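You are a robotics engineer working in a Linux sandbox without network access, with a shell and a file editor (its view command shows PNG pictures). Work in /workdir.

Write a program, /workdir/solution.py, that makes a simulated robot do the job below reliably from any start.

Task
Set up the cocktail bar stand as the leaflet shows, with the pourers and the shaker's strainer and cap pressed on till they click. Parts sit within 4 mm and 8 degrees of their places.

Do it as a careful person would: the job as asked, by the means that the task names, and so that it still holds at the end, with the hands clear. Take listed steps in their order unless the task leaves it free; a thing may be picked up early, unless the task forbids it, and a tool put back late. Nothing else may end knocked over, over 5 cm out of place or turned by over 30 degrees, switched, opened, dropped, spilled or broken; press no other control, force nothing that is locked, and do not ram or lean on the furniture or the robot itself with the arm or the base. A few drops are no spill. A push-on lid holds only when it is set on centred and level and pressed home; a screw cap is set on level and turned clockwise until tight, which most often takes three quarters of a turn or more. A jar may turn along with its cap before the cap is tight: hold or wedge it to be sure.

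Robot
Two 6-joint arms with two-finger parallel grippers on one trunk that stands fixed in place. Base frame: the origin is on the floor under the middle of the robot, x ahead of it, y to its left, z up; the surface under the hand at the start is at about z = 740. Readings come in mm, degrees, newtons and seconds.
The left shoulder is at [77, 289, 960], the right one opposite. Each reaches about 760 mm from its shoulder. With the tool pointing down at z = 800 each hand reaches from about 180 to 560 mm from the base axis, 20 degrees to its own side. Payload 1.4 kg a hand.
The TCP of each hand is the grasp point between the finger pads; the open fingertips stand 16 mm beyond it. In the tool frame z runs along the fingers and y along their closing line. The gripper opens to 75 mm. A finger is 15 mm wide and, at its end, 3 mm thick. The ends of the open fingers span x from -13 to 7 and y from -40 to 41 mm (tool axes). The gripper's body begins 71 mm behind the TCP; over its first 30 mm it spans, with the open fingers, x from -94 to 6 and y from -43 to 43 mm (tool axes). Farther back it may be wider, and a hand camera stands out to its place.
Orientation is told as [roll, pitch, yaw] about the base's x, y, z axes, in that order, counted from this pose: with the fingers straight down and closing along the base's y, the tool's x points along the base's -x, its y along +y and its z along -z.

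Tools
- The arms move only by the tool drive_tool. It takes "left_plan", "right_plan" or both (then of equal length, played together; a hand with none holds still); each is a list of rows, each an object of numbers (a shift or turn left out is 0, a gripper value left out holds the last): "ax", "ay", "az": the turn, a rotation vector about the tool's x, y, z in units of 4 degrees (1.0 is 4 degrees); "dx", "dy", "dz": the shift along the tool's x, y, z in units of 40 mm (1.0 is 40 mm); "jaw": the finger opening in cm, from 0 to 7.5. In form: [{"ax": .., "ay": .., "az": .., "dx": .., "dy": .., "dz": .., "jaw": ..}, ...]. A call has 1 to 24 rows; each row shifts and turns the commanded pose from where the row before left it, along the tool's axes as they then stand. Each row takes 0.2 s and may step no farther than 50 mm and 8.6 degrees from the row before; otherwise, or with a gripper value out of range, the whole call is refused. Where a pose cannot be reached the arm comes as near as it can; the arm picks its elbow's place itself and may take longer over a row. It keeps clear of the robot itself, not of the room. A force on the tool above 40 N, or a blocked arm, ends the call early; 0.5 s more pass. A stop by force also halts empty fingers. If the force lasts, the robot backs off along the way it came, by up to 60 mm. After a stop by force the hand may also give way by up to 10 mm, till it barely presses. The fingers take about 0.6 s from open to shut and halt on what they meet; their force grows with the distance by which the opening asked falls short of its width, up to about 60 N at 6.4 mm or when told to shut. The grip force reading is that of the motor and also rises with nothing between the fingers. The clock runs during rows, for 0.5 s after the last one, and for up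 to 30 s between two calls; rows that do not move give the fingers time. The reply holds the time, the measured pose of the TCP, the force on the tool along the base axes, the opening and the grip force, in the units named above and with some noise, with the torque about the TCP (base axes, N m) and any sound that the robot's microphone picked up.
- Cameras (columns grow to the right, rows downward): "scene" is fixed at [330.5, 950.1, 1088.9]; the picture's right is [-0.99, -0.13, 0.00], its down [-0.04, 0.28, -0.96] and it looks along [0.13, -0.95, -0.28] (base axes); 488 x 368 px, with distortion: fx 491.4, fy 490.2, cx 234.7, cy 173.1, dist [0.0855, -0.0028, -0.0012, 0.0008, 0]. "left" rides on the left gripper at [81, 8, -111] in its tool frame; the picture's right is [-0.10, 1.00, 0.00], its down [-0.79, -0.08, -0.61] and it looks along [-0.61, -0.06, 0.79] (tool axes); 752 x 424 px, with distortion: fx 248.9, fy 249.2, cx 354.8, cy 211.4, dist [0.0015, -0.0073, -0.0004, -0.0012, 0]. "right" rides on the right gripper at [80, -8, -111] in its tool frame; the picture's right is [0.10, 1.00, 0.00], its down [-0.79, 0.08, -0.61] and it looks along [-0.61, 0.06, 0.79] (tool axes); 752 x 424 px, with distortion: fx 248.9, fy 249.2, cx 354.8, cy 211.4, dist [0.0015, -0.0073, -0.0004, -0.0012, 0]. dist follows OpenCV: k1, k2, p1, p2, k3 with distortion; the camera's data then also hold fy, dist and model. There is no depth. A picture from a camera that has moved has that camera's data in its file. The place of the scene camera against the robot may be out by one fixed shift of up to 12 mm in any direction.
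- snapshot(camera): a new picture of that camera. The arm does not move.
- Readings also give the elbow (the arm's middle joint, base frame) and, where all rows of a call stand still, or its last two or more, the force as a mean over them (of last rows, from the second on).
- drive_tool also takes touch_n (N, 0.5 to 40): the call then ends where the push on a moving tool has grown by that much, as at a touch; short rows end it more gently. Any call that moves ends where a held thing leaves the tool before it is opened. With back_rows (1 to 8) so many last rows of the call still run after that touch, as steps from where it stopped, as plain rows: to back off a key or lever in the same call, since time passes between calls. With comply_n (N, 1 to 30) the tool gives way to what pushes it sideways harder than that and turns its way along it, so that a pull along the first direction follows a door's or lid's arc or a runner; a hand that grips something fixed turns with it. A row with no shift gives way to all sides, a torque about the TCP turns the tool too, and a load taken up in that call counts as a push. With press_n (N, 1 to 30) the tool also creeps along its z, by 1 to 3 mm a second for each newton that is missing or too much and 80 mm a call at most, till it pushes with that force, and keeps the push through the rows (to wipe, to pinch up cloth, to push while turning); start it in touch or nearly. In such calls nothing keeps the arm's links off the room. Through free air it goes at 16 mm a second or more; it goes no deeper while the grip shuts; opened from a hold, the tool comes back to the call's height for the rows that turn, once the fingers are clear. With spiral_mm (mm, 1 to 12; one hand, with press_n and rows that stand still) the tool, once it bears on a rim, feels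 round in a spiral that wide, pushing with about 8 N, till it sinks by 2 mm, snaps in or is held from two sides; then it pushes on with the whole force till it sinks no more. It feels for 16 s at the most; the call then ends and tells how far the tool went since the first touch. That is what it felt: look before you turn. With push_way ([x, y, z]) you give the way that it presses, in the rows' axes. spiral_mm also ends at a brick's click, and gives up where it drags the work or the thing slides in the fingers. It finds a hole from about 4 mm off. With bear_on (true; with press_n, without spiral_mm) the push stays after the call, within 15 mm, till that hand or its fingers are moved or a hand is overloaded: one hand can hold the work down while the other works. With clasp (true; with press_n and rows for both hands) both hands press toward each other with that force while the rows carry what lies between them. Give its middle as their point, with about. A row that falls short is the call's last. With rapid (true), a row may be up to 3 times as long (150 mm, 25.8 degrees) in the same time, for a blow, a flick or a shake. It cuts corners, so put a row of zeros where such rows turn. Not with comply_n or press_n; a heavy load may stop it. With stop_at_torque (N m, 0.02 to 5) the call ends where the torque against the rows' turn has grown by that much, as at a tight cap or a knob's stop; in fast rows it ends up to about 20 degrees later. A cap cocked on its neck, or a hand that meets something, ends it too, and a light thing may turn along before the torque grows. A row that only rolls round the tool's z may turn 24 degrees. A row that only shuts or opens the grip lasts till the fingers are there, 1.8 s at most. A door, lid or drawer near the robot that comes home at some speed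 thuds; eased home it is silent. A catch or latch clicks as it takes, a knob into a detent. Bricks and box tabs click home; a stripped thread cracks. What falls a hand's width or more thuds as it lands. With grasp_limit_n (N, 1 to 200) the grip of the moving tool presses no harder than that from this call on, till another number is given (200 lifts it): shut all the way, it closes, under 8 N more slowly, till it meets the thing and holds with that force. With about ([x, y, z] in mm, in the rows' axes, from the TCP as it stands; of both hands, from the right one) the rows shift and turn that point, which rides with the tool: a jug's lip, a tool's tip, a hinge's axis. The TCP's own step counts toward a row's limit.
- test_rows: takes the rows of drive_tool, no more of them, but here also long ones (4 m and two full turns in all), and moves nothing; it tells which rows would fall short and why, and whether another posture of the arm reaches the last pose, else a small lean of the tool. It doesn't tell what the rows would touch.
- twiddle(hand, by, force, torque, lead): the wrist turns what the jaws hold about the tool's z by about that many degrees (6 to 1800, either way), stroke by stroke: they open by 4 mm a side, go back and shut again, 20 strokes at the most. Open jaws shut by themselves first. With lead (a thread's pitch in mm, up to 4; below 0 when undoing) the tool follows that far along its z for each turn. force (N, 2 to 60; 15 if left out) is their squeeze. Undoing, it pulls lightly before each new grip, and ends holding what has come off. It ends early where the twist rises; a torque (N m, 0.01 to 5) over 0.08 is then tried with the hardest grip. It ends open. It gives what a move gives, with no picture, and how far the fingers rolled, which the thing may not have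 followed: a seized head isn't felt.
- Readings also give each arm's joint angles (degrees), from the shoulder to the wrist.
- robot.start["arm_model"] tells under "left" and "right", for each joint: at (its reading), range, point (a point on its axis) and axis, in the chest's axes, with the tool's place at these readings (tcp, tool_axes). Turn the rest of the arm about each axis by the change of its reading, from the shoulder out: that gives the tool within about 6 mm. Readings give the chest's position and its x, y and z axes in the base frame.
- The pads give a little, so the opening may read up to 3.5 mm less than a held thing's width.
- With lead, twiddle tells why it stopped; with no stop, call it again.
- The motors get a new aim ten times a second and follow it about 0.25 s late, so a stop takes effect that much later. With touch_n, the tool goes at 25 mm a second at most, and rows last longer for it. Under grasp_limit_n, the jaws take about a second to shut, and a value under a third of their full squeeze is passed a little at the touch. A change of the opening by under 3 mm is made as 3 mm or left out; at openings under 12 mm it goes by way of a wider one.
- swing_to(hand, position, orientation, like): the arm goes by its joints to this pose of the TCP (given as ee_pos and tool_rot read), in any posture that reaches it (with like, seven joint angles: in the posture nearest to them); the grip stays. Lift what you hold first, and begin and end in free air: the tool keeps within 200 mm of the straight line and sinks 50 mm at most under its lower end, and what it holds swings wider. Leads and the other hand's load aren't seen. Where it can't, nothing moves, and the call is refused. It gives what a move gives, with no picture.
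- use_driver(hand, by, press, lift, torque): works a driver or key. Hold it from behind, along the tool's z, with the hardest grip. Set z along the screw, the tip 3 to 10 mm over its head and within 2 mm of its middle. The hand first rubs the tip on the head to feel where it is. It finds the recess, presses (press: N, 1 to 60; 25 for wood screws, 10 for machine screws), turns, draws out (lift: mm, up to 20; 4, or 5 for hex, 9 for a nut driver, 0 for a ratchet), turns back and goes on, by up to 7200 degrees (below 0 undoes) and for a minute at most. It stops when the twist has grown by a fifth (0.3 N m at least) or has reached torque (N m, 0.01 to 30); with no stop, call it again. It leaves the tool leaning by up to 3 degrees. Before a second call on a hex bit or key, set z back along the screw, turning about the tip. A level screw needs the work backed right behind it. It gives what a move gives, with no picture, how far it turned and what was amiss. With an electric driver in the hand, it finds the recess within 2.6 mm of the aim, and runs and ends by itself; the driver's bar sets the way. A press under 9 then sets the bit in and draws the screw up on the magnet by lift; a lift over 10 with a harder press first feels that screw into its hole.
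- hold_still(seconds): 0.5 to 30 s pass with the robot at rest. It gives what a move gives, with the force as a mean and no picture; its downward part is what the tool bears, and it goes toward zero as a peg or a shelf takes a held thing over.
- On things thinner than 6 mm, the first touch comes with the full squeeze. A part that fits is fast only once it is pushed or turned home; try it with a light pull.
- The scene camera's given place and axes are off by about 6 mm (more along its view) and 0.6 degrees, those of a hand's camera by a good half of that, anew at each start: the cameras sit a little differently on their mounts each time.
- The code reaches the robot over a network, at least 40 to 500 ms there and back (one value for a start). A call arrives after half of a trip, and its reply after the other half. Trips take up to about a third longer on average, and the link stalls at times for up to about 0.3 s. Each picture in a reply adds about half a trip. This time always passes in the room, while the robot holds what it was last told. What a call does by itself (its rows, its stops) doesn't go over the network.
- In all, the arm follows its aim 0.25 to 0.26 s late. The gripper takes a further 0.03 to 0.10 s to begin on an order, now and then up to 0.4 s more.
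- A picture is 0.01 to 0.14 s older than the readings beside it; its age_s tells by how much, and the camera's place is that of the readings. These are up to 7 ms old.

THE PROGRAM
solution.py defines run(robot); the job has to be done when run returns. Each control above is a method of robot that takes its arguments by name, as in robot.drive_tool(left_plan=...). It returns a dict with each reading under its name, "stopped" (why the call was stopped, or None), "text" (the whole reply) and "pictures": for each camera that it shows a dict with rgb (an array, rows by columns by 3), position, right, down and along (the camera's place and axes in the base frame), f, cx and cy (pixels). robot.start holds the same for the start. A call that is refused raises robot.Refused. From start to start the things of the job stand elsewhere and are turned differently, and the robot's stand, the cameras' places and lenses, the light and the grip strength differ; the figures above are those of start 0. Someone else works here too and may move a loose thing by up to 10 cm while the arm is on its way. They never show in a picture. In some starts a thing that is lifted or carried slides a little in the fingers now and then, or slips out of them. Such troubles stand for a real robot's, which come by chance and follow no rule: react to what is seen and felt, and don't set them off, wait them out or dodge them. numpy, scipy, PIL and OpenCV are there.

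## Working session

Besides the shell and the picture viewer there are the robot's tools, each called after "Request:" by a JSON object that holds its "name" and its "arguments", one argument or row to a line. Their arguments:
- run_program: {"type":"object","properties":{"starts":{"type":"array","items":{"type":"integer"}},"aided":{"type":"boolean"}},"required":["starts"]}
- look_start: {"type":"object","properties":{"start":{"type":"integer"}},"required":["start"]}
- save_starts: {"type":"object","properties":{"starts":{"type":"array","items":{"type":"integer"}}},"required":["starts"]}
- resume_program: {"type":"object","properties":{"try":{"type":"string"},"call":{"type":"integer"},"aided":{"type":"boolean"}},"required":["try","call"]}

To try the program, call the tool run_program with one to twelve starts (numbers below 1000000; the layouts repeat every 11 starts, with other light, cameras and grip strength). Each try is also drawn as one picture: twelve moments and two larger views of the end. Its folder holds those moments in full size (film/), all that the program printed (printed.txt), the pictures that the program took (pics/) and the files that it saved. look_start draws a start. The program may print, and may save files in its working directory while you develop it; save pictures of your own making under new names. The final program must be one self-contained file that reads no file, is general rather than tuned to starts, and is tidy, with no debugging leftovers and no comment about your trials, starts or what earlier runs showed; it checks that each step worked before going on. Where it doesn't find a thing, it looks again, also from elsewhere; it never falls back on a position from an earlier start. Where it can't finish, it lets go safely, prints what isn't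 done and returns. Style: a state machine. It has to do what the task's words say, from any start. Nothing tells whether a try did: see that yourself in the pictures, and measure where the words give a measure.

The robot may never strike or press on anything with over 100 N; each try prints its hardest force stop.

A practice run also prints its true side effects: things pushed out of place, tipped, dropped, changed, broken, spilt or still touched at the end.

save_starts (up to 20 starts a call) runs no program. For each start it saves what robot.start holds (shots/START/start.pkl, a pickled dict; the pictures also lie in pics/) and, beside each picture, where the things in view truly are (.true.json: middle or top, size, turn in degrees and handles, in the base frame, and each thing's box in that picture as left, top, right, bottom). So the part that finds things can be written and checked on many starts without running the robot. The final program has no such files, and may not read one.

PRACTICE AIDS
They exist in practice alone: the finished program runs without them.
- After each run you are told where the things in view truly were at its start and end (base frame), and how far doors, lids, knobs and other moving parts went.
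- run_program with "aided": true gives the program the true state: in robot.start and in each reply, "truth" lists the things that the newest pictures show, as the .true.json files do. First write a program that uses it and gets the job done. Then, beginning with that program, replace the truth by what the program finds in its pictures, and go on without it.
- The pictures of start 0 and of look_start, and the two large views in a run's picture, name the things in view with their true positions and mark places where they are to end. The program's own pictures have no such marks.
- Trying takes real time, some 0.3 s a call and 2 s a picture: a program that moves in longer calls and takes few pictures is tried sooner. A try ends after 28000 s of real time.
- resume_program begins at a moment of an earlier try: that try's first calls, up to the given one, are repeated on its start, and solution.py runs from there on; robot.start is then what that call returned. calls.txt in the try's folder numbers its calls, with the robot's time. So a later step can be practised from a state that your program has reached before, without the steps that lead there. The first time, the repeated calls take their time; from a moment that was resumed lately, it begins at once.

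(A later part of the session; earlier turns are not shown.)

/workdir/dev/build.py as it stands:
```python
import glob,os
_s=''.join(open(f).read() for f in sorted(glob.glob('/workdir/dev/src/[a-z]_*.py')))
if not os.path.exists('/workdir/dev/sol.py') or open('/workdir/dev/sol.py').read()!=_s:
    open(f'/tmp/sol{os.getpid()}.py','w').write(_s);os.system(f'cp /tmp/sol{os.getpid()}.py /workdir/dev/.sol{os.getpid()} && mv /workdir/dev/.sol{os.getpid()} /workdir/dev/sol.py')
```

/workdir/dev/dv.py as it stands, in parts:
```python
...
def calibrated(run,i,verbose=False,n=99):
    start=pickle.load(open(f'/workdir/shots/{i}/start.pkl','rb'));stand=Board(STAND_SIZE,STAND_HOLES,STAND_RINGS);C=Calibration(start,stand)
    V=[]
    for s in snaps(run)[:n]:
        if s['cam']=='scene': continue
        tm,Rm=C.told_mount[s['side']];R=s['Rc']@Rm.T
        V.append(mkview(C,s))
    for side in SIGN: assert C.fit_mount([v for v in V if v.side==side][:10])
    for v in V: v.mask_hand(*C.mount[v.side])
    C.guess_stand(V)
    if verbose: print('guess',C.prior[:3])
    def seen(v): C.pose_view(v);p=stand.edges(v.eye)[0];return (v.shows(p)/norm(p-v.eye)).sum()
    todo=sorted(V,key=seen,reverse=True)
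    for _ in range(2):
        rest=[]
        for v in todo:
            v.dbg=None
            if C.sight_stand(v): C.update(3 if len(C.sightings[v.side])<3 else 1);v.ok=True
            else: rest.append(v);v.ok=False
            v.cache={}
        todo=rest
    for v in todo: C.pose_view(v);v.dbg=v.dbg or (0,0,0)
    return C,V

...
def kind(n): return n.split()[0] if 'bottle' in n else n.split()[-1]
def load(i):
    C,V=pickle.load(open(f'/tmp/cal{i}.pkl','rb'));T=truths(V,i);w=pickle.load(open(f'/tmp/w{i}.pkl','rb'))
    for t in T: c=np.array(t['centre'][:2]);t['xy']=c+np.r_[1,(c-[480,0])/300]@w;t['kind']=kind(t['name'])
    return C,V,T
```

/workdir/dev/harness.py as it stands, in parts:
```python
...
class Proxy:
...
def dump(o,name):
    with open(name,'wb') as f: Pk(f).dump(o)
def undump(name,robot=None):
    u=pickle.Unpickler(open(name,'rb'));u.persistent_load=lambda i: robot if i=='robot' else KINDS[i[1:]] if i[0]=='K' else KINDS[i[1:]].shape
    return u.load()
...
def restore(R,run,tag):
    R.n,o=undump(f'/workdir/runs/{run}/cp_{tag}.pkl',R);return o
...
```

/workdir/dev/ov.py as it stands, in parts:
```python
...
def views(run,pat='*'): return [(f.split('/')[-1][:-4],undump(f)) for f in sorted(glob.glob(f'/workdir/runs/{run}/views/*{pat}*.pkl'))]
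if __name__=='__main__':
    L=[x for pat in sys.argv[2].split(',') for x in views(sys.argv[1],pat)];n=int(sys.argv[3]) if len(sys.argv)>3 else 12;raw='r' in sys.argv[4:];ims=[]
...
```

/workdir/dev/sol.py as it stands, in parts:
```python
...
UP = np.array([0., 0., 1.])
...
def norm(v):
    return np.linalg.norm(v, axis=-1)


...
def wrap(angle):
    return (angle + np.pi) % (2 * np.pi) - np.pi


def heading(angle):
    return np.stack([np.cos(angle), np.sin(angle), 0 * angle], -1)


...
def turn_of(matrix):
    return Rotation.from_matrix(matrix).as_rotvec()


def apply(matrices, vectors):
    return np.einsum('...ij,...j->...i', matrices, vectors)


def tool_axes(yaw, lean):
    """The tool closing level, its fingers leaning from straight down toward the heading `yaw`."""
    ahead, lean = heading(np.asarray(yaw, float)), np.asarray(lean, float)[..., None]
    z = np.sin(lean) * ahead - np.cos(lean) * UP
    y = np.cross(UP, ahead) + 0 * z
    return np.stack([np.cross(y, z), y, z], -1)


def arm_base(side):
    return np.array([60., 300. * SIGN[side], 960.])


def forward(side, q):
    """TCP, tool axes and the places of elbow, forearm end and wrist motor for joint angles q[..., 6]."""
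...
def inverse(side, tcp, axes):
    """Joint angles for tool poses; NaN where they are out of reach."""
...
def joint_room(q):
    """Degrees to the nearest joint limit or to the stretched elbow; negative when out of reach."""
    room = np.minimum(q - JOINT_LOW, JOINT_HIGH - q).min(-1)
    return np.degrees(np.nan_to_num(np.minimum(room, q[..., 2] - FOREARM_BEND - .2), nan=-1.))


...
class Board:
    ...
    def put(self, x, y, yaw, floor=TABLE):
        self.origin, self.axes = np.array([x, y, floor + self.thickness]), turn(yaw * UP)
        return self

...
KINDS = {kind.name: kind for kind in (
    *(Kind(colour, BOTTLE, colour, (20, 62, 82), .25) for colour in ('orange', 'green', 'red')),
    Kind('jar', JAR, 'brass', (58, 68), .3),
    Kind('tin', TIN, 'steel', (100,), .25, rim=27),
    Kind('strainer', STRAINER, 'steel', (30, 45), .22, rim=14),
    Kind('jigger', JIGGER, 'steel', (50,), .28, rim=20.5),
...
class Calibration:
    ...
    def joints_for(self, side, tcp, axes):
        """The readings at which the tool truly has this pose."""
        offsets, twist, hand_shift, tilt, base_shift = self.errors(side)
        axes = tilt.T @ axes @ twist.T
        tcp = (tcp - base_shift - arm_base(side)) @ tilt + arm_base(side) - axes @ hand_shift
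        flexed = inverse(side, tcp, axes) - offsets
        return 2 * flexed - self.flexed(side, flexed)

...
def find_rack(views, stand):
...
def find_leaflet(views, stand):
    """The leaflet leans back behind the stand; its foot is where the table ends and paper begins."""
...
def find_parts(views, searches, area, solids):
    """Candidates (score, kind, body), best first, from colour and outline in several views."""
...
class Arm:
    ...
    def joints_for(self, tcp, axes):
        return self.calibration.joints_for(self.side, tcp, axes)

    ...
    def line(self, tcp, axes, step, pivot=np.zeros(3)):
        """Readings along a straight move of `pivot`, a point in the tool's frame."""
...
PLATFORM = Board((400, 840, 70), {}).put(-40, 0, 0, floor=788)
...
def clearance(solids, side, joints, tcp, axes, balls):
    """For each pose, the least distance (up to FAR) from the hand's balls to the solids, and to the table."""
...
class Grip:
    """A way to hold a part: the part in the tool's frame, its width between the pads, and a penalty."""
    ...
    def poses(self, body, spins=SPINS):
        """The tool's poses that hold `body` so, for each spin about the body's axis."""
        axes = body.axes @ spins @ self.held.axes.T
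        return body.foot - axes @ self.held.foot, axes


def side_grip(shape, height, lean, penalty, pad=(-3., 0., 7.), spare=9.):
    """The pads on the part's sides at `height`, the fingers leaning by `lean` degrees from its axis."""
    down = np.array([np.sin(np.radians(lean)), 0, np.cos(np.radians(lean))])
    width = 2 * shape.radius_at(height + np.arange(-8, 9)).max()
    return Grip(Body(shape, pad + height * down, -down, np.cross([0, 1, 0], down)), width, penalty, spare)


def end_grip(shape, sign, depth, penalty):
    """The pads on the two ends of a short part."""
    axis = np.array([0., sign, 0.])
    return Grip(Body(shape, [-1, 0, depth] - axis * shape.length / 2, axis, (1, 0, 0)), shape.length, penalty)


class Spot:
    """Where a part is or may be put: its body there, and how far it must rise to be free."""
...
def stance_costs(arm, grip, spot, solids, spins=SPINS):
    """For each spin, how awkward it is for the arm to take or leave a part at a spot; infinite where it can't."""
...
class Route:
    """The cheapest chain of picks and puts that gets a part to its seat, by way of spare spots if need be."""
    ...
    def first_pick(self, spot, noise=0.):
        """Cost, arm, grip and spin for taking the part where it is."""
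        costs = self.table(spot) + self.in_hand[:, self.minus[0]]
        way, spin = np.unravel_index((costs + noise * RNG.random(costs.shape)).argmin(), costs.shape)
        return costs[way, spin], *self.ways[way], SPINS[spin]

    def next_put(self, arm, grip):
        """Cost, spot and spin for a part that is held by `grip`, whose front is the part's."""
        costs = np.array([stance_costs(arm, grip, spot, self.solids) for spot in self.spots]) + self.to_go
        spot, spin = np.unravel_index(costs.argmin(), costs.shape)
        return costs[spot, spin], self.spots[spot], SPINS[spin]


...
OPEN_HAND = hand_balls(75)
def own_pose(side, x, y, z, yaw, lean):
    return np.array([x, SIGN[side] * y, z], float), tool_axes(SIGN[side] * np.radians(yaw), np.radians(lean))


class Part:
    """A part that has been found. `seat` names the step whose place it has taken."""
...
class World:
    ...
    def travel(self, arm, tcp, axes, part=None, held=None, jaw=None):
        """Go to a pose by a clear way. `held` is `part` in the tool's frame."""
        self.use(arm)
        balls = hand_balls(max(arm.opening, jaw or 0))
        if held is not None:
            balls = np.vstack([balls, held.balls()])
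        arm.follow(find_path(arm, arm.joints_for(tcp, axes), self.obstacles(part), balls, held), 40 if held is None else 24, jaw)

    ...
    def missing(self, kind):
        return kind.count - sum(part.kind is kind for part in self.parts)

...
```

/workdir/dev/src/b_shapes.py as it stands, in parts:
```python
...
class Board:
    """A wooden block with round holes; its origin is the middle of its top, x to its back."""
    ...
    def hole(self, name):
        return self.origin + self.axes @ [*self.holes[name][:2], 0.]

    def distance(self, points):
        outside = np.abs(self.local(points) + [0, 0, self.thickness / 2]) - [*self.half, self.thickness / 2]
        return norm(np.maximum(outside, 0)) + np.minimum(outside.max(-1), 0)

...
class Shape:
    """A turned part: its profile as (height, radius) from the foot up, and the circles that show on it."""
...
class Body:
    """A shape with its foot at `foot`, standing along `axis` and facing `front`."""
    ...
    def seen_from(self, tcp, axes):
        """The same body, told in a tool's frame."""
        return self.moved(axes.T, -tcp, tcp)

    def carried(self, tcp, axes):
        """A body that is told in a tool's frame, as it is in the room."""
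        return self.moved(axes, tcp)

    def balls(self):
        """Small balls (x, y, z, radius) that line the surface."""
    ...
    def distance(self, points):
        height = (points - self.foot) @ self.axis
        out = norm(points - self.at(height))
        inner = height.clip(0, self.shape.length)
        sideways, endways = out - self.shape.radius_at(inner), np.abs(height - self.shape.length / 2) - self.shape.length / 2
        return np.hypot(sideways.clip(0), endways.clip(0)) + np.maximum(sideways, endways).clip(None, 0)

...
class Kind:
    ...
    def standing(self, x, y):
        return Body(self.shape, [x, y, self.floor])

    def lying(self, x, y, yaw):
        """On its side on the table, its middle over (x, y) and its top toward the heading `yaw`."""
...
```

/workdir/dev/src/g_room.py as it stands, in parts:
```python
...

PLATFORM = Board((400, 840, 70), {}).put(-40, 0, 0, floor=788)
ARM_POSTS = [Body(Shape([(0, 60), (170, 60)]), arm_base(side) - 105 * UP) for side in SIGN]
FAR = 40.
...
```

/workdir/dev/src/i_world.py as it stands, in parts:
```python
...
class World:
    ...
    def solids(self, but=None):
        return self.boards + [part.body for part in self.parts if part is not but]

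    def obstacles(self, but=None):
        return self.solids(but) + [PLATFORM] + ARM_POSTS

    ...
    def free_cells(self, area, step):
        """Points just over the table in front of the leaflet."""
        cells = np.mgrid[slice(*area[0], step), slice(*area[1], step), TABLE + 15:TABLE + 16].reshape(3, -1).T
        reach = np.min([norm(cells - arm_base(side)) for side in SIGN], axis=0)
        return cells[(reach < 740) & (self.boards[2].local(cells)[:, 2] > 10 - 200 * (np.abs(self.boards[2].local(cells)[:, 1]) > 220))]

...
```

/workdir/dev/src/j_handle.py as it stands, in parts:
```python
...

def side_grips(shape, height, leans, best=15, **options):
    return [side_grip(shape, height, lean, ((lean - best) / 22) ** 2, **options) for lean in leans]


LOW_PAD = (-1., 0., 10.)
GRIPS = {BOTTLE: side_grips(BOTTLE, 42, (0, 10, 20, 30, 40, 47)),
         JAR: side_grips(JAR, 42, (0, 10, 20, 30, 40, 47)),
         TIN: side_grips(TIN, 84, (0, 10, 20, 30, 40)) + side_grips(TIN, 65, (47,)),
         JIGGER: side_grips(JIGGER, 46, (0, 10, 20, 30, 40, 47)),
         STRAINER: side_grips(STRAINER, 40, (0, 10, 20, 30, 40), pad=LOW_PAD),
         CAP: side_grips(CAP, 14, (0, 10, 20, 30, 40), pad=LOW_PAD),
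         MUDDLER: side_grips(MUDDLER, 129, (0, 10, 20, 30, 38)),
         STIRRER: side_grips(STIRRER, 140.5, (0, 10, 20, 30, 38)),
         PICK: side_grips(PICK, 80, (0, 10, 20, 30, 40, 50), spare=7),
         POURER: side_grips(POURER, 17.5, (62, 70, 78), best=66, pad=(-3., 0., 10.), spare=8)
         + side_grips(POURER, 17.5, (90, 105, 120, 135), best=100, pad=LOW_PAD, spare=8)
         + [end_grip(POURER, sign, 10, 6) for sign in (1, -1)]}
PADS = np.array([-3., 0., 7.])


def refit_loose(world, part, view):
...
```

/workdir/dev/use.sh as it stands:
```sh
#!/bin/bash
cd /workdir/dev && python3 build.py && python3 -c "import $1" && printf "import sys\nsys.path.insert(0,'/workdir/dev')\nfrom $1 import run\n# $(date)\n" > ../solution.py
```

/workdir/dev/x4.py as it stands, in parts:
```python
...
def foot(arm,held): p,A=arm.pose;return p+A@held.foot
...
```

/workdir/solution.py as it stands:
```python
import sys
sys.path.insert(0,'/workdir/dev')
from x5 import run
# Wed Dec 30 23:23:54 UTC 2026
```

```bash
cd /workdir/dev; cat > x6.py <<'E'
from x2 import *
def rows(side,qs):
    tcp,axes,_=forward(side,np.array(qs));back=axes[:-1].transpose(0,2,1)
    steps=np.c_[apply(back,np.diff(tcp,axis=0))/40,np.degrees(turn_of(back@axes[1:]))/4]
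    return [dict(zip(('dx','dy','dz','ax','ay','az'),s)) for s in steps.tolist()]
def run(robot):
    R=Proxy(robot);W=restore(R,'012_start4','survey');arm=W.arms[1];rng=np.random.default_rng(0)
    W.travel(arm,*own_pose('right',300,300,950,0,10),jaw=75);out=[]
    while len(out)<260:
        axes=tool_axes(rng.uniform(-2.2,2.2),rng.uniform(-.6,.9));tcp=np.array([rng.uniform(165,330),rng.uniform(-520,-100),rng.uniform(750,840)])
        q=inverse('right',tcp+np.array([0,120])[:,None]*UP,np.array([axes]*2))
        if not joint_room(q).min()>3: continue
        gap,h=clearance([PLATFORM]+ARM_POSTS,'right',q[:1],tcp[None],axes[None],OPEN_HAND)
        if not -3<gap[0]<39: continue
        r=robot.test_rows(right_plan=rows('right',[arm.aim,q[1],q[0]]))
        out.append((tcp,axes,q[0],gap[0],r['text']))
    pickle.dump(out,open('tests.pkl','wb'))
    for o in out[:8]: print(o[0],round(o[3]),o[4][:300])
E
./use.sh x6
```

```text
(no output)
```

Request:
{"name": "resume_program", "arguments": {
  "try": "012_start4",
  "call": 65
}}

```text
start 4: the program ran to its end; ended at 135 s after 262 calls; force stops 0; side effects: none; picture: runs/019_start4/film.png
truly, at the start (base frame, mm): orange bitters bottle middle [427.0, 520.0, 787.0], turned -104.0 degrees; green bitters bottle middle [507.0, 527.0, 787.0], turned 113.0 degrees; red bitters bottle middle [405.0, 371.0, 787.0], turned 85.0 degrees; olive pick middle [462.0, -247.0, 789.0], turned -93.0 degrees; olive pick middle [460.0, -291.0, 789.0], turned -93.0 degrees; olive pick middle [523.0, -98.0, 789.0], turned -93.0 degrees; olive pick middle [519.0, -143.0, 789.0], turned -93.0 degrees; steel stirrer middle [519.0, -205.0, 819.0], turned -93.0 degrees; wooden muddler middle [514.0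, -272.0, 815.0], turned -93.0 degrees; olive jar middle [325.0, 481.0, 774.0], turned -80.0 degrees; steel jigger middle [536.0, 354.0, 765.0], turned 171.0 degrees; shaker tin middle [204.0, -236.0, 790.0], turned 161.0 degrees; brass pourer middle [606.0, 120.0, 750.0], turned 52.0 degrees; brass pourer middle [308.0, 95.0, 750.0], turned -106.0 degrees; brass pourer middle [385.0, -39.0, 750.0], turned 66.0 degrees; shaker strainer middle [600.0, -115.0, 762.0], turned -104.0 degrees
truly, at the end (base frame, mm): orange bitters bottle middle [427.0, 520.0, 787.0], turned -104.0 degrees; green bitters bottle middle [507.0, 527.0, 787.0], turned 113.0 degrees; red bitters bottle middle [405.0, 371.0, 787.0], turned 85.0 degrees; olive pick middle [462.0, -247.0, 789.0], turned -93.0 degrees; olive pick middle [460.0, -291.0, 789.0], turned -93.0 degrees; olive pick middle [523.0, -98.0, 789.0], turned -93.0 degrees; olive pick middle [519.0, -143.0, 789.0], turned -93.0 degrees; steel stirrer middle [519.0, -205.0, 819.0], turned -93.0 degrees; wooden muddler middle [514.0, -272.0, 815.0], turned -93.0 degrees; olive jar middle [325.0, 481.0, 774.0], turned -80.0 degrees; steel jigger middle [536.0, 354.0, 765.0], turned 171.0 degrees; shaker tin middle [204.0, -236.0, 790.0], turned 161.0 degrees; brass pourer middle [606.0, 120.0, 750.0], turned 52.0 degrees; brass pourer middle [308.0, 95.0, 750.0], turned -106.0 degrees; brass pourer middle [385.0, -39.0, 750.0], turned 66.0 degrees; shaker strainer middle [600.0, -115.0, 762.0], turned -104.0 degrees
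[ 171.8 -513.1  823.2] 24 every row is in reach
[ 254.3 -394.1  788. ] 28 every row is in reach
[ 275.7 -248.2  805.4] 8 every row is in reach
[ 326.8 -232.1  808.5] 14 every row is in reach
[ 180.  -276.3  776.9] 1 right hand would fall short: row 2 (row 2: the arm would meet the robot's body; short by 101.0 mm and 0.0 degrees; no clear posture reaches the last pose from here; it does with the tool turned by [-10.0, 28.0, 6.0] degrees about the base axes)
[ 329.2 -121.4  791.4] 35 every row is in reach
[ 252.3 -190.   787.3] 34 every row is in reach
[ 298.6 -284.6  776. ] 15 every row is in reach
```

```bash
cd /workdir/dev; cat > t.py <<'E'
from dv import *
import re
L=pickle.load(open('../runs/019_start4/tests.pkl','rb'))
np.set_printoptions(precision=0)
print(len(L),sum('short' in o[4] for o in L))
for tcp,axes,q,gap,t in sorted(L,key=lambda o:-o[3]):
    bad='short' in t
    if bad and gap>0 or (not bad and gap<4):
        b=OPEN_HAND;c=tcp+b[:,:3]@axes.T;d=PLATFORM.distance(c)-b[:,3];k=d.argmin()
        print('BAD' if bad else 'ok ',round(gap),tcp,'ball',b[k],'at',c[k],round(d[k]),re.findall(r'row \d: ([^;]*); short by (\S+)',t)[:1])
E
python3 t.py | head -70
```

```text
260 43
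BAD 24 [ 189. -392.  754.] ball [  86.    0. -121.   24.] at [ 178. -395.  902.] 24 [("the arm would meet the robot's body", '115.0')]
BAD 20 [ 179. -457.  761.] ball [  0. -43. -22.   6.] at [ 137. -445.  782.] 20 [("the arm would meet the robot's body", '113.0')]
BAD 12 [ 215. -438.  819.] ball [ -5. -49. -47.  11.] at [ 166. -441.  864.] 12 [("the arm would meet the robot's body", '6.0')]
BAD 11 [ 181. -250.  755.] ball [ -2. -46. -34.   8.] at [ 179. -300.  783.] 11 [("the arm would meet the robot's body", '4.0')]
BAD 9 [ 259. -399.  776.] ball [-48. -50. -60.  12.] at [ 179. -430.  809.] 9 [("the arm would meet the robot's body", '64.0')]
BAD 8 [ 173. -296.  771.] ball [  2.  41. -12.   4.] at [ 170. -254.  782.] 8 [("the arm would meet the robot's body", '108.0')]
BAD 7 [ 192. -172.  811.] ball [ -5.  49. -47.  11.] at [ 178. -125.  858.] 7 [("the arm would meet the robot's body", '5.0')]
BAD 6 [ 181. -402.  826.] ball [ 5. 39. 15.  1.] at [ 167. -364.  816.] 6 [("the arm would meet the robot's body", '44.0')]
BAD 6 [ 195. -194.  786.] ball [  86.    0. -121.   24.] at [  88. -212.  888.] 6 [("the arm would meet the robot's body", '16.0')]
BAD 6 [ 224. -211.  803.] ball [ -6. -50. -60.  12.] at [ 178. -233.  863.] 6 [("the arm would meet the robot's body", '9.0')]
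BAD 5 [ 174. -167.  762.] ball [  0.  43. -22.   6.] at [ 170. -123.  782.] 5 [("the arm would meet the robot's body", '117.0')]
BAD 5 [ 196. -402.  816.] ball [  5. -39.  15.   1.] at [ 164. -425.  802.] 5 [("the arm would meet the robot's body", '60.0')]
BAD 5 [ 203. -460.  817.] ball [  86.    0. -121.   24.] at [  91. -392.  887.] 5 [("the arm would meet the robot's body", '9.0')]
BAD 5 [ 223. -349.  832.] ball [ -2.  46. -34.   8.] at [ 173. -350.  860.] 5 [("the arm would meet the robot's body", '6.0')]
BAD 4 [ 191. -398.  779.] ball [  3. -41.  -4.   3.] at [ 162. -426.  784.] 4 [("the arm would meet the robot's body", '99.0')]
BAD 4 [ 218. -199.  826.] ball [ -2. -46. -34.   8.] at [ 172. -201.  860.] 4 [("the arm would meet the robot's body", '5.0')]
BAD 4 [ 193. -401.  795.] ball [  5. -39.  15.   1.] at [ 159. -424.  784.] 4 [("the arm would meet the robot's body", '82.0')]
ok  4 [ 317. -141.  822.] ball [  86.    0. -121.   24.] at [ 181. -112.  876.] 4 []
BAD 4 [ 237. -268.  813.] ball [  86.    0. -121.   24.] at [ 124. -240.  906.] 24 [("the arm would meet the robot's body", '63.0')]
BAD 3 [ 178. -323.  762.] ball [  0. -43. -22.   6.] at [ 167. -365.  782.] 3 [("the arm would meet the robot's body", '116.0')]
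BAD 3 [ 225. -286.  760.] ball [ -6.  50. -60.  12.] at [ 175. -278.  821.] 3 [("the arm would meet the robot's body", '54.0')]
ok  2 [ 196. -329.  782.] ball [  3. -41.  -4.   3.] at [ 177. -365.  787.] 14 []
BAD 2 [ 211. -379.  840.] ball [  0. -43. -22.   6.] at [ 167. -380.  861.] 2 [("the arm would meet the robot's body", '9.0')]
ok  2 [ 283. -423.  829.] ball [  86.    0. -121.   24.] at [ 184. -319.  868.] 2 []
ok  2 [ 189. -514.  789.] ball [  86.    0. -121.   24.] at [ 117. -425.  884.] 2 []
BAD 2 [ 229. -108.  763.] ball [ -6.  50. -60.  12.] at [ 174. -133.  813.] 2 [("the arm would meet the robot's body", '64.0')]
BAD 1 [ 179. -183.  802.] ball [ -5. -49. -47.  11.] at [ 173. -232.  849.] 1 [("the arm would meet the robot's body", '75.0')]
ok  1 [ 261. -181.  787.] ball [  86.    0. -121.   24.] at [ 149. -186.  883.] 1 []
BAD 1 [ 206. -130.  798.] ball [ -5.  49. -47.  11.] at [172. -85. 837.] 1 [("the arm would meet the robot's body", '73.0')]
ok  1 [ 193. -424.  765.] ball [  86.    0. -121.   24.] at [ 109. -395.  883.] 1 []
BAD 1 [ 195. -413.  826.] ball [  5. -39.  15.   1.] at [ 156. -423.  814.] 1 [("the arm would meet the robot's body", '53.0')]
BAD 1 [ 180. -439.  838.] ball [  0.  43. -22.   6.] at [ 167. -398.  860.] 1 [("the arm would meet the robot's body", '39.0')]
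ok  1 [ 267. -446.  825.] ball [  86.    0. -121.   24.] at [ 131. -429.  881.] 1 []
BAD 1 [ 177. -158.  806.] ball [  5. -39.  15.   1.] at [ 162. -194.  792.] 1 [("the arm would meet the robot's body", '71.0')]
BAD 1 [ 180. -276.  777.] ball [  2. -41. -12.   4.] at [ 165. -315.  789.] 1 [("the arm would meet the robot's body", '101.0')]
ok  1 [ 307. -291.  831.] ball [  86.    0. -121.   24.] at [ 168. -277.  881.] 1 []
BAD 0 [ 187. -112.  824.] ball [ -2. -46. -34.   8.] at [ 169. -154.  858.] 0 [("the arm would meet the robot's body", '38.0')]
ok  0 [ 298. -420.  755.] ball [  86.    0. -121.   24.] at [ 176. -438.  839.] 0 []
BAD 0 [ 205. -432.  821.] ball [ -5.  49. -47.  11.] at [ 170. -394.  863.] 0 [("the arm would meet the robot's body", '53.0')]
ok  0 [ 301. -323.  822.] ball [  86.    0. -121.   24.] at [ 178. -258.  873.] 0 []
ok  -1 [ 213. -442.  768.] ball [  86.    0. -121.   24.] at [ 151. -369.  881.] -1 []
ok  -2 [ 227. -191.  820.] ball [  86.    0. -121.   24.] at [ 142. -291.  889.] 7 []
ok  -2 [ 240. -268.  753.] ball [  86.    0. -121.   24.] at [ 166. -291.  879.] -2 []
```

```bash
cd /workdir/dev; python3 - <<'E'
p='src/g_room.py';s=open(p).read()
s=s.replace("PLATFORM = Board((400, 840, 70), {}).put(-40, 0, 0, floor=788)","# The robot's own body, with the margin that the robot keeps from it.\nPLATFORM = Board((400, 862, 92), {}).put(-28, 0, 0, floor=777)").replace("Shape([(0, 60), (170, 60)])","Shape([(0, 65), (170, 65)])")
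open(p,'w').write(s)
E
./use.sh x5
```

```text
(no output)
```

Request:
{"name": "resume_program", "arguments": {
  "try": "012_start4",
  "call": 65,
  "aided": true
}}

```text
start 4: the program crashed; ended at 102 s after 0 calls; force stops 0; side effects: none; picture: runs/020_start4/film.png
truly, at the start (base frame, mm): orange bitters bottle middle [427.0, 520.0, 787.0], turned -104.0 degrees; green bitters bottle middle [507.0, 527.0, 787.0], turned 113.0 degrees; red bitters bottle middle [405.0, 371.0, 787.0], turned 85.0 degrees; olive pick middle [462.0, -247.0, 789.0], turned -93.0 degrees; olive pick middle [460.0, -291.0, 789.0], turned -93.0 degrees; olive pick middle [523.0, -98.0, 789.0], turned -93.0 degrees; olive pick middle [519.0, -143.0, 789.0], turned -93.0 degrees; steel stirrer middle [519.0, -205.0, 819.0], turned -93.0 degrees; wooden muddler middle [514.0, -272.0, 815.0], turned -93.0 degrees; olive jar middle [325.0, 481.0, 774.0], turned -80.0 degrees; steel jigger middle [536.0, 354.0, 765.0], turned 171.0 degrees; shaker tin middle [204.0, -236.0, 790.0], turned 161.0 degrees; brass pourer middle [606.0, 120.0, 750.0], turned 52.0 degrees; brass pourer middle [308.0, 95.0, 750.0], turned -106.0 degrees; brass pourer middle [385.0, -39.0, 750.0], turned 66.0 degrees; shaker strainer middle [600.0, -115.0, 762.0], turned -104.0 degrees
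truly, at the end (base frame, mm): orange bitters bottle middle [427.0, 520.0, 787.0], turned -104.0 degrees; green bitters bottle middle [507.0, 527.0, 787.0], turned 113.0 degrees; red bitters bottle middle [405.0, 371.0, 787.0], turned 85.0 degrees; olive pick middle [462.0, -247.0, 789.0], turned -93.0 degrees; olive pick middle [460.0, -291.0, 789.0], turned -93.0 degrees; olive pick middle [523.0, -98.0, 789.0], turned -93.0 degrees; olive pick middle [519.0, -143.0, 789.0], turned -93.0 degrees; steel stirrer middle [519.0, -205.0, 819.0], turned -93.0 degrees; wooden muddler middle [514.0, -272.0, 815.0], turned -93.0 degrees; olive jar middle [325.0, 481.0, 774.0], turned -80.0 degrees; steel jigger middle [536.0, 354.0, 765.0], turned 171.0 degrees; shaker tin middle [204.0, -236.0, 790.0], turned 161.0 degrees; brass pourer middle [606.0, 120.0, 750.0], turned 52.0 degrees; brass pourer middle [308.0, 95.0, 750.0], turned -106.0 degrees; brass pourer middle [385.0, -39.0, 750.0], turned 66.0 degrees; shaker strainer middle [600.0, -115.0, 762.0], turned -104.0 degrees
ackages/numpy/linalg/_linalg.py:2431: RuntimeWarning: invalid value encountered in det
  r = _umath_linalg.det(a, signature=signature)
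Traceback (most recent call last):
  File "/workdir/dev/x5.py", line 28, in run
    part,arm,grip,spin,seat,seen=probe(R,W,name,hole,depth,force)
                                 ~~~~~^^^^^^^^^^^^^^^^^^^^^^^^^^^
  File "/workdir/dev/x5.py", line 11, in probe
    part,arm,grip,spin=fetch(R,W,name,seat,force=force)
                       ~~~~~^^^^^^^^^^^^^^^^^^^^^^^^^^^
  File "/workdir/dev/x2.py", line 27, in fetch
    grip=pick(R,W,part,arm,grip,spin,**kw)
  File "/workdir/dev/x2.py", line 9, in pick
    W.travel(arm,tcp+hover*UP,axes,jaw=grip.opening);print(' travel err',*perr(arm,tcp+hover*UP,axes))
    ~~~~~~~~^^^^^^^^^^^^^^^^^^^^^^^^^^^^^^^^^^^^^^^^
  File "/workdir/dev/sol.py", line 1278, in travel
    arm.follow(find_path(arm, arm.joints_for(tcp, axes), self.obstacles(part), balls, held), 40 if held is None else 24, jaw)
    ~~~~~~~~~~^^^^^^^^^^^^^^^^^^^^^^^^^^^^^^^^^^^^^^^^^^^^^^^^^^^^^^^^^^^^^^^^^^^^^^^^^^^^^^^^^^^^^^^^^^^^^^^^^^^^^^^^^^^^^^^
  File "/workdir/dev/sol.py", line 1013, in follow
    rows = self.paced(start + np.linspace(0, 1, 20)[:, None] * (end - start), step)
  File "/workdir/dev/sol.py", line 958, in paced
    lengths = np.maximum(norm(np.diff(tcp, axis=0)), 330 * norm(turn_of(axes[:-1].transpose(0, 2, 1) @ axes[1:])))
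                                                                ~~~~~~~^^^^^^^^^^^^^^^^^^^^^^^^^^^^^^^^^^^^^^^^^
  File "/workdir/dev/sol.py", line 47, in turn_of
    return Rotation.from_matrix(matrix).as_rotvec()
           ~~~~~~~~~~~~~~~~~~~~^^^^^^^^
  File "scipy/spatial/transform/_rotation.pyx", line 1159, in scipy.spatial.transform._rotation.Rotation.from_matrix
numpy.linalg.LinAlgError: SVD did not converge
```

```bash
cd /workdir/dev; ls /tmp/cal*.pkl /tmp/w*.pkl | head -30 | tr '\n' ' '; cat > sw.py <<'E'
from dv import *
from harness import dump,undump,Proxy
class FR:
    def __init__(s,i): s.start=pickle.load(open(f'/workdir/shots/{i}/start.pkl','rb'))
def simworld(i):
    f=f'/tmp/sw{i}.pkl'
    if not os.path.exists(f):
        C,V,T=load(i);rack,leaf=find_rack(V,C.stand),find_leaflet(V,C.stand)
        caps=find_parts(V,[(KINDS['cap'],False)],((170,800),(-620,720)),[C.stand,rack,leaf])
        cap=next(b for s,k,b in caps if all(norm(b.foot[:2]-t['xy'])>25 for t in T if t['kind']!='cap'))
        pickle.dump((C.state,rack,leaf,T,cap.foot),open(f,'wb'))
    state,rack,leaf,T,cap=pickle.load(open(f,'rb'))
    W=World(FR(i));W.calibration.state=state;W.stand.put(*state[:3]);W.boards=[W.stand,rack,leaf]
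    W.area=(170,800),tuple(W.stand.origin[1]+np.array([-620,620]))
    for t in T:
        k=KINDS[t['kind']]
        if k.name=='cap': continue
        if k.lies:
            b=k.lying(*t['xy'],np.radians(t['yaw']+POURER_YAW))
        else: b=k.standing(*t['xy']);b=Body(b.shape,b.foot,UP,heading(np.radians(t['yaw']-90.)))
        W.parts.append(Part(k,b))
    W.parts.append(Part(KINDS['cap'],KINDS['cap'].standing(*cap[:2])))
    return W
POURER_YAW=0
if __name__=='__main__':
    for i in range(11):
        W=simworld(i);print(i,len(W.parts),W.stand.origin,round(np.degrees(W.calibration.state[2])),'cap',W.parts[-1].body.foot,[k.name for k in KINDS.values() if W.missing(k)])
    W=undump('/workdir/runs/012_start4/cp_survey.pkl')[1]
    for p in W.parts:
        if p.kind.name=='pourer': print(p.body.middle,np.degrees(np.arctan2(*p.body.axis[1::-1])))
E
python3 sw.py
```

```text
/tmp/cal0.pkl /tmp/cal1.pkl /tmp/cal10.pkl /tmp/cal2.pkl /tmp/cal3.pkl /tmp/cal4.pkl /tmp/cal5.pkl /tmp/cal6.pkl /tmp/cal7.pkl /tmp/cal8.pkl /tmp/cal9.pkl /tmp/w0.pkl /tmp/w1.pkl /tmp/w10.pkl /tmp/w2.pkl /tmp/w3.pkl /tmp/w4.pkl /tmp/w5.pkl /tmp/w6.pkl /tmp/w7.pkl /tmp/w8.pkl /tmp/w9.pkl 0 17 [447.9  49.9 770. ] 0 cap [ 394. -444.  740.] []
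1 17 [441.1  -3.9 770. ] -1 cap [ 424. -535.  740.] []
2 17 [502.8 -50.9 770. ] 0 cap [ 398. -323.  740.] []
3 17 [458.2  -3.3 770. ] 0 cap [ 329. -401.  740.] []
4 17 [447.2 149.  770. ] 0 cap [ 314. -335.  740.] []
5 17 [493.6 142.7 770. ] -1 cap [ 280. -248.  740.] []
6 17 [499.4  54.2 770. ] 0 cap [ 338. -144.  740.] []
7 17 [498.6  50.4 770. ] 0 cap [ 368. -443.  740.] []
8 17 [497.2  96.2 770. ] 0 cap [ 259. -221.  740.] []
9 17 [498.3 101.6 770. ] 0 cap [ 367. -220.  740.] []
10 17 [548.8  98.7 770. ] 0 cap [ 485. -350.  740.] []
[303.8  93.  750. ] -105.0
[380.2 -37.8 750. ] 59.99999999999999
[379.2 -37.3 750. ] 75.0
```

```bash
cd /workdir/dev; python3 - <<'E'
p='src/j_handle.py';s=open(p).read()
a=s.index('def side_grips');b=s.index('PADS =')
s=s[:a]+'''def side_grips(shape, height, leans, best=15, **options):
    return [side_grip(shape, height, lean, min(((lean - best) / 22) ** 2, 4), **options) for lean in leans]


LOW_PAD = (-1., 0., 10.)
LEANS = (-20, -10, 0, 10, 20, 30, 40, 47)
GRIPS = {BOTTLE: side_grips(BOTTLE, 42, LEANS),
         JAR: side_grips(JAR, 42, LEANS),
         TIN: side_grips(TIN, 84, LEANS[:-1]) + side_grips(TIN, 65, (47,)),
         JIGGER: side_grips(JIGGER, 46, LEANS),
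         STRAINER: side_grips(STRAINER, 40, LEANS, pad=LOW_PAD),
         CAP: side_grips(CAP, 14, LEANS, pad=LOW_PAD),
         MUDDLER: side_grips(MUDDLER, 129, LEANS),
         STIRRER: side_grips(STIRRER, 140.5, LEANS),
         PICK: side_grips(PICK, 80, LEANS, spare=7),
         POURER: side_grips(POURER, 17.5, (62, 70, 78), best=66, pad=(-3., 0., 10.), spare=8)
         + side_grips(POURER, 17.5, (90, 105, 120, 135), best=100, pad=LOW_PAD, spare=8)
         + side_grips(POURER, 17.5, (-90, -75, -60, -45), best=-80, pad=LOW_PAD, spare=8)
         + [end_grip(POURER, sign, 10, 6) for sign in (1, -1)]}
'''+s[b:]
open(p,'w').write(s)
E
cat > src/k_job.py <<'E'


# ---------------------------------------------------------------- the job

class Step:
    """One part to seat: in a hole of the stand, or on the part of an earlier step. `depth` is how far it sinks."""

    def __init__(self, name, kind, depth, base=None):
        self.name, self.kind, self.depth, self.base = name, KINDS[kind], depth, base


STEPS = [*(Step(colour, colour, 14) for colour in ('orange', 'green', 'red')),
         *(Step(f'{colour} pourer', 'pourer', 12, colour) for colour in ('orange', 'green', 'red')),
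         Step('tin', 'tin', 14), Step('strainer', 'strainer', 10, 'tin'), Step('cap', 'cap', 12, 'strainer'),
         Step('jigger', 'jigger', 10), Step('jar', 'jar', 14), Step('stirrer', 'stirrer', 20), Step('muddler', 'muddler', 20),
         *(Step(hole, 'pick', 20) for hole in PICK_HOLES)]


def hole_spot(world, hole, step):
    return Spot(Body(step.kind.shape, world.stand.hole(hole) - step.depth * UP, UP, -world.stand.axes[:, 0]), step.depth + 12, hole)


def seat_of(world, step):
    if step.base is None:
        return hole_spot(world, step.name, step)
    base = world.seated(step.base).body
    return Spot(Body(step.kind.shape, base.at(base.shape.length - step.depth), UP, base.front), step.depth + 12)


def spare_spots(world, step, part):
    """Places where a part can wait for a new grip: bare table near the arms, or the other pick holes."""
    if step.kind.shape is PICK:
        return [hole_spot(world, hole, step) for hole in PICK_HOLES if hole != step.name and not world.seated(hole)]
    cells = world.free_cells(((240, 480), world.area[1]), 20)
    room = np.min([solid.distance(cells) for solid in world.solids(part)], axis=0) - step.kind.shape.radius
    reach = np.array([norm((cells - arm_base(side))[:, :2]) for side in SIGN])
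    spots = []
    for off in (np.abs(reach[0] - 330), np.abs(reach[1] - 330), reach.max(0) - 330):
        worth = np.minimum(room, 90) - .4 * off - 1000 * (room < 30)
        for _ in range(2):
            x, y, _ = cells[worth.argmax()]
            worth -= 100 * (norm(cells[:, :2] - [x, y]) < 90)
            if step.kind.floor == TABLE and not step.kind.lies:
                spots.append(Spot(step.kind.standing(x, y), 15))
            if part.body.axis[2] < .7:
                spots += [Spot(step.kind.lying(x, y, yaw), 15) for yaw in np.radians(np.arange(0, 360, 30))]
    return [spot for spot in spots if min(solid.distance(spot.body.balls()[:, :3]).min() for solid in world.solids(part)) > 15]
E
python3 - <<'E'
p='/workdir/dev/src/i_world.py';s=open(p).read()
s=s.replace('''    def obstacles(self''','''    def seated(self, name):
        return next((part for part in self.parts if part.seat == name), None)

    def obstacles(self''')
open(p,'w').write(s)
E
cat > pl.py <<'E'
from sw import *
def lean(g): return 'end' if abs(g.held.axis[1])>.7 else int(np.degrees(np.arctan2(-g.held.axis[0],-g.held.axis[2])).round())
def loose_spot(p): return Spot(p.body,32 if p.kind.floor>TABLE else 15)
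for i in map(int,sys.argv[1:]):
    W=simworld(i);line=[];t0=time.process_time()
    for step in STEPS:
        seat=seat_of(W,step);cands=[p for p in W.parts if p.kind is step.kind and not p.seat];shape=step.kind.shape
        best=None
        for part in cands:
            route=Route(W.arms,GRIPS[shape],[seat],W.obstacles(part),shape.labelled);r=route.first_pick(loose_spot(part))
            if best is None or r[0]<best[0][0]: best=r,route,part
        r,route,part=best
        if r[0]>14:
            for part2 in cands[:]:
                route2=Route(W.arms,GRIPS[shape],[seat]+spare_spots(W,step,part2),W.obstacles(part2),shape.labelled);r2=route2.first_pick(loose_spot(part2))
                if r2[0]<r[0]: r,route,part=r2,route2,part2
                if np.isfinite(r[0]): break
        txt=f'{step.name}:{r[0]:.0f}'
        for n in range(4):
            if not np.isfinite(r[0]): txt+=f'!!{part.body.foot.round()}';break
            cost,arm,grip,spin=r;tcp,axes=grip.poses(part.body,spin);g=Grip(part.body.seen_from(tcp,axes),grip.width,grip.penalty,(grip.opening-grip.width)/2)
            c,spot,spin=route.next_put(arm,g);txt+=f' {arm.side[0]}{lean(grip)}'
            part.body=g.held.carried(*g.poses(spot.body,spin))
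            if spot is seat: break
            r=route.first_pick(Spot(part.body,spot.rise))
        part.body,part.seat=seat.body,step.name;line.append(txt)
    print(i,f'({time.process_time()-t0:.0f}s)',' | '.join(line))
E
(python3 pl.py 0 1 2 3 4 > /tmp/a.txt &  python3 pl.py 5 6 7 8 9 10 > /tmp/b.txt; wait); cat /tmp/a.txt /tmp/b.txt
```

```text
0 (17s) orange:2 l20 | green:3 l20 | red:2 l20 | orange pourer:4 r70 | green pourer:inf!![573. -97. 750.] | red pourer:inf!![ 580. -226.  750.] | tin:1 r20 | strainer:4 r-10 | cap:2 r20 | jigger:2 l30 | jar:2 l30 | stirrer:1 r20 | muddler:2 r20 | pick 1:3 r40 | pick 2:2 r30 | pick 3:2 r30 | pick 4:2 r20
1 (3s) orange:2 l30 | green:4 l20 | red:6 l-10 | orange pourer:7 r78 | green pourer:7 r-60 | red pourer:9 r-75 | tin:2 r10 | strainer:3 r10 | cap:2 r20 | jigger:2 r30 | jar:2 l20 | stirrer:1 r20 | muddler:2 r20 | pick 1:2 r30 | pick 2:2 r20 | pick 3:2 r20 | pick 4:2 r20
2 (7s) orange:4 l40 | green:13 l10 l30 | red:4 l40 | orange pourer:3 r78 | green pourer:4 r62 | red pourer:inf!![590. -36. 750.] | tin:inf!![ 718. -388.  740.] | strainer:2 r20 | cap:2 r20 | jigger:3 l40 | jar:2 r20 | stirrer:2 r30 | muddler:2 r30 | pick 1:2 r30 | pick 2:2 r30 | pick 3:2 r20 | pick 4:2 r20
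3 (11s) orange:2 l20 | green:7 l-10 | red:3 l20 | orange pourer:10 l70 | green pourer:21 rend r70 | red pourer:18 r120 r70 | tin:2 r10 | strainer:4 r40 | cap:2 r20 | jigger:3 l30 | jar:2 r20 | stirrer:1 r20 | muddler:2 r20 | pick 1:2 r30 | pick 2:2 r30 | pick 3:2 r20 | pick 4:2 r20
4 (7s) orange:2 l20 | green:4 l20 | red:3 l10 | orange pourer:3 l70 | green pourer:8 l-60 | red pourer:inf!![589. 101. 750.] | tin:6 r-10 | strainer:2 r30 | cap:3 r30 | jigger:2 l30 | jar:2 l20 | stirrer:2 r20 | muddler:3 r40 | pick 1:3 l40 | pick 2:4 r47 | pick 3:4 r40 | pick 4:3 r40
5 (20s) orange:4 l20 | green:4 l30 | red:3 l10 | orange pourer:13 r-75 l62 | green pourer:20 rend r70 | red pourer:inf!![ 506. -236.  750.] | tin:2 l30 | strainer:2 l30 | cap:3 l30 | jigger:2 r30 | jar:2 l20 | stirrer:2 r30 | muddler:4 r47 | pick 1:4 l47 | pick 2:14 r40 l20 | pick 3:4 r47 | pick 4:3 r40
6 (29s) orange:2 l20 | green:6 l47 | red:6 l30 | orange pourer:12 r-75 l70 | green pourer:inf!![653. -38. 750.] | red pourer:inf!![ 642. -291.  750.] | tin:2 r20 | strainer:2 r30 | cap:2 r30 | jigger:2 l30 | jar:2 l20 | stirrer:2 r30 | muddler:3 r30 | pick 1:3 r40 | pick 2:3 r40 | pick 3:3 r30 | pick 4:2 r30
7 (14s) orange:4 l10 | green:3 l30 | red:10 l-10 | orange pourer:3 r70 | green pourer:13 r-75 l70 | red pourer:inf!![ 637. -392.  750.] | tin:4 r47 | strainer:2 r30 | cap:2 r30 | jigger:3 l30 | jar:2 r20 | stirrer:2 r40 | muddler:3 r40 | pick 1:3 r40 | pick 2:3 r40 | pick 3:3 r40 | pick 4:3 r40
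8 (17s) orange:3 l10 | green:2 l20 | red:13 l40 l20 | orange pourer:6 l-75 | green pourer:inf!![632.  21. 750.] | red pourer:inf!![ 655. -322.  750.] | tin:3 l40 | strainer:2 r30 | cap:3 l40 | jigger:2 l30 | jar:2 l20 | stirrer:2 r30 | muddler:3 r40 | pick 1:5 r47 | pick 2:4 r47 | pick 3:3 r40 | pick 4:3 r30
9 (7s) orange:3 l10 | green:3 l30 | red:2 l20 | orange pourer:4 r78 | green pourer:5 r62 | red pourer:inf!![618. -68. 750.] | tin:2 r30 | strainer:3 l30 | cap:3 r30 | jigger:2 l30 | jar:2 l20 | stirrer:2 r40 | muddler:4 r40 | pick 1:12 r40 l20 | pick 2:4 r47 | pick 3:4 r40 | pick 4:3 r40
10 (20s) orange:2 l20 | green:3 l30 | red:4 l30 | orange pourer:19 lend l70 | green pourer:inf!![629. -18. 750.] | red pourer:inf!![ 724. -260.  750.] | tin:2 r40 | strainer:3 r40 | cap:3 r40 | jigger:2 l30 | jar:2 l20 | stirrer:2 r30 | muddler:4 r47 | pick 1:13 r47 l20 | pick 2:14 r47 l20 | pick 3:4 r47 | pick 4:3 r40
```

```bash
cd /workdir/dev; cat > t.py <<'E'
from sw import *
def lean(g): return 'end' if abs(g.held.axis[1])>.7 else int(np.degrees(np.arctan2(-g.held.axis[0],-g.held.axis[2])).round())
np.set_printoptions(precision=0)
for i in (0,2,4,5,6,7,8,9,10):
    W=simworld(i)
    for step in STEPS[:3]:
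        p=[p for p in W.parts if p.kind is step.kind][0];p.body=seat_of(W,step).body;p.seat=step.name
    for part in W.parts:
        if part.kind.name!='pourer' and not(i==2 and part.kind.name=='tin'): continue
        spot=Spot(part.body,15);S=W.obstacles(part)
        c=min(stance_costs(a,g,spot,S).min() for a in W.arms for g in GRIPS[part.kind.shape])
        if c<20: continue
        arm=min(W.arms,key=lambda a:norm(arm_base(a.side)-part.body.middle));d=(part.body.middle-arm_base(arm.side))[:2]
        print(i,part.kind.name,part.body.middle,'dist',round(norm(d)),'off radial',round(np.degrees(wrap(np.arctan2(*part.body.axis[1::-1])-np.arctan2(d[1],d[0])))),'gaps',[round(float(b.distance(part.body.middle))) for b in W.boards],c)
        rows=[]
        for g in GRIPS[part.kind.shape]:
            tcp,axes=g.poses(part.body);q=arm.joints_for(tcp,axes);room=joint_room(q);ok=np.flatnonzero((room>0)&(axes[:,2,2]<-.15))
            for k in ok:
                gs=[clearance([s],arm.side,q[k:k+1],tcp[k:k+1],axes[k:k+1],g.balls) for s in S];j=int(np.argmin([x[0][0] for x in gs]))
                rows.append((min(room[k]-3,gs[j][0][0]-2,(gs[0][1][0]-1)*2),lean(g),k,round(room[k]),round(gs[j][0][0]),j,round(gs[0][1][0],1),round(axes[k,2,1],2)))
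        for r in sorted(rows,key=lambda r:-r[0])[:2]: print('     lean',r[1],'spin',r[2],'room',r[3],'gap',r[4],'solid',r[5],'height',r[6],'roll',r[7])
E
python3 t.py
```

```text
0 pourer [595. -92. 750.] dist 574 off radial -7 gaps [73, 115, 80] inf
     lean 120 spin 9 room 40 gap 10 solid 8 height 1.0 roll 0.04
     lean 135 spin 9 room 64 gap -1 solid 1 height 0.6 roll 0.04
0 pourer [ 602. -221.  750.] dist 548 off radial 5 gaps [136, 85, 131] inf
     lean 120 spin 9 room 51 gap 5 solid 10 height 0.9 roll 0.04
     lean 105 spin 9 room 13 gap 1 solid 10 height 1.8 roll 0.04
2 tin [ 718. -388.  790.] dist 664 off radial 8 gaps [227, 125, 77] inf
     lean 47 spin 11 room 23 gap 2 solid 10 height 52.8 roll 0.0
     lean 47 spin 13 room 15 gap 2 solid 10 height 52.8 roll 0.0
2 pourer [610. -45. 750.] dist 607 off radial -49 gaps [33, 220, 77] inf
     lean 105 spin 29 room 6 gap 1 solid 0 height -3.2 roll 0.32
     lean 105 spin 30 room 31 gap -3 solid 0 height -5.9 roll 0.48
4 pourer [603. 119. 750.] dist 572 off radial 70 gaps [81, 204, 60] inf
     lean -90 spin 26 room 15 gap 24 solid 0 height 0.9 roll 0.16
     lean 105 spin 8 room 7 gap 40 solid 0 height -0.4 roll -0.16
5 pourer [ 484. -236.  750.] dist 429 off radial 170 gaps [219, 28, 270] inf
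     lean -60 spin 22 room 63 gap 11 solid 1 height 0.6 roll -0.06
     lean -45 spin 22 room 46 gap 15 solid 1 height 0.2 roll -0.06
6 pourer [631. -40. 750.] dist 627 off radial 162 gaps [56, 121, 89] inf
     lean -60 spin 7 room 14 gap 19 solid 0 height -5.8 roll 0.42
     lean -45 spin 9 room 37 gap -13 solid 0 height -0.3 roll 0.09
6 pourer [ 664. -285.  750.] dist 604 off radial 12 gaps [201, 66, 67] inf
     lean 120 spin 8 room 23 gap -4 solid 6 height -0.7 roll -0.13
     lean 135 spin 9 room 50 gap -7 solid 1 height 0.5 roll 0.04
7 pourer [ 655. -378.  750.] dist 600 off radial 46 gaps [280, 11, 288] inf
     lean 135 spin 9 room 26 gap -7 solid 1 height 1.0 roll 0.02
     lean 135 spin 7 room 54 gap -10 solid 1 height -4.6 roll -0.33
8 pourer [647.  37. 750.] dist 643 off radial 72 gaps [75, 166, 71] inf
     lean -90 spin 24 room 17 gap 0 solid 14 height -4.9 roll 0.49
     lean -75 spin 24 room 7 gap -3 solid 14 height -6.1 roll 0.49
8 pourer [ 633. -316.  750.] dist 573 off radial 167 gaps [259, 59, 188] inf
     lean -60 spin 28 room 23 gap -6 solid 6 height -2.2 roll -0.21
     lean -45 spin 27 room 58 gap -8 solid 6 height 0.6 roll -0.04
9 pourer [606. -49. 750.] dist 601 off radial 96 gaps [33, 57, 108] inf
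     lean -90 spin 25 room 4 gap -1 solid 8 height -2.2 roll 0.33
     lean 90 spin 7 room 19 gap -5 solid 0 height -2.2 roll -0.33
10 pourer [652. -17. 750.] dist 656 off radial -24 gaps [28, 92, 70] inf
     lean 135 spin 8 room 20 gap -13 solid 0 height 0.5 roll 0.04
     lean 135 spin 7 room 2 gap -13 solid 0 height -1.1 roll -0.13
10 pourer [ 701. -257.  750.] dist 643 off radial 170 gaps [211, 65, 248] inf
     lean -45 spin 28 room 18 gap -8 solid 1 height -3.7 roll -0.28
     lean -45 spin 29 room 10 gap -10 solid 1 height -6.4 roll -0.44
```

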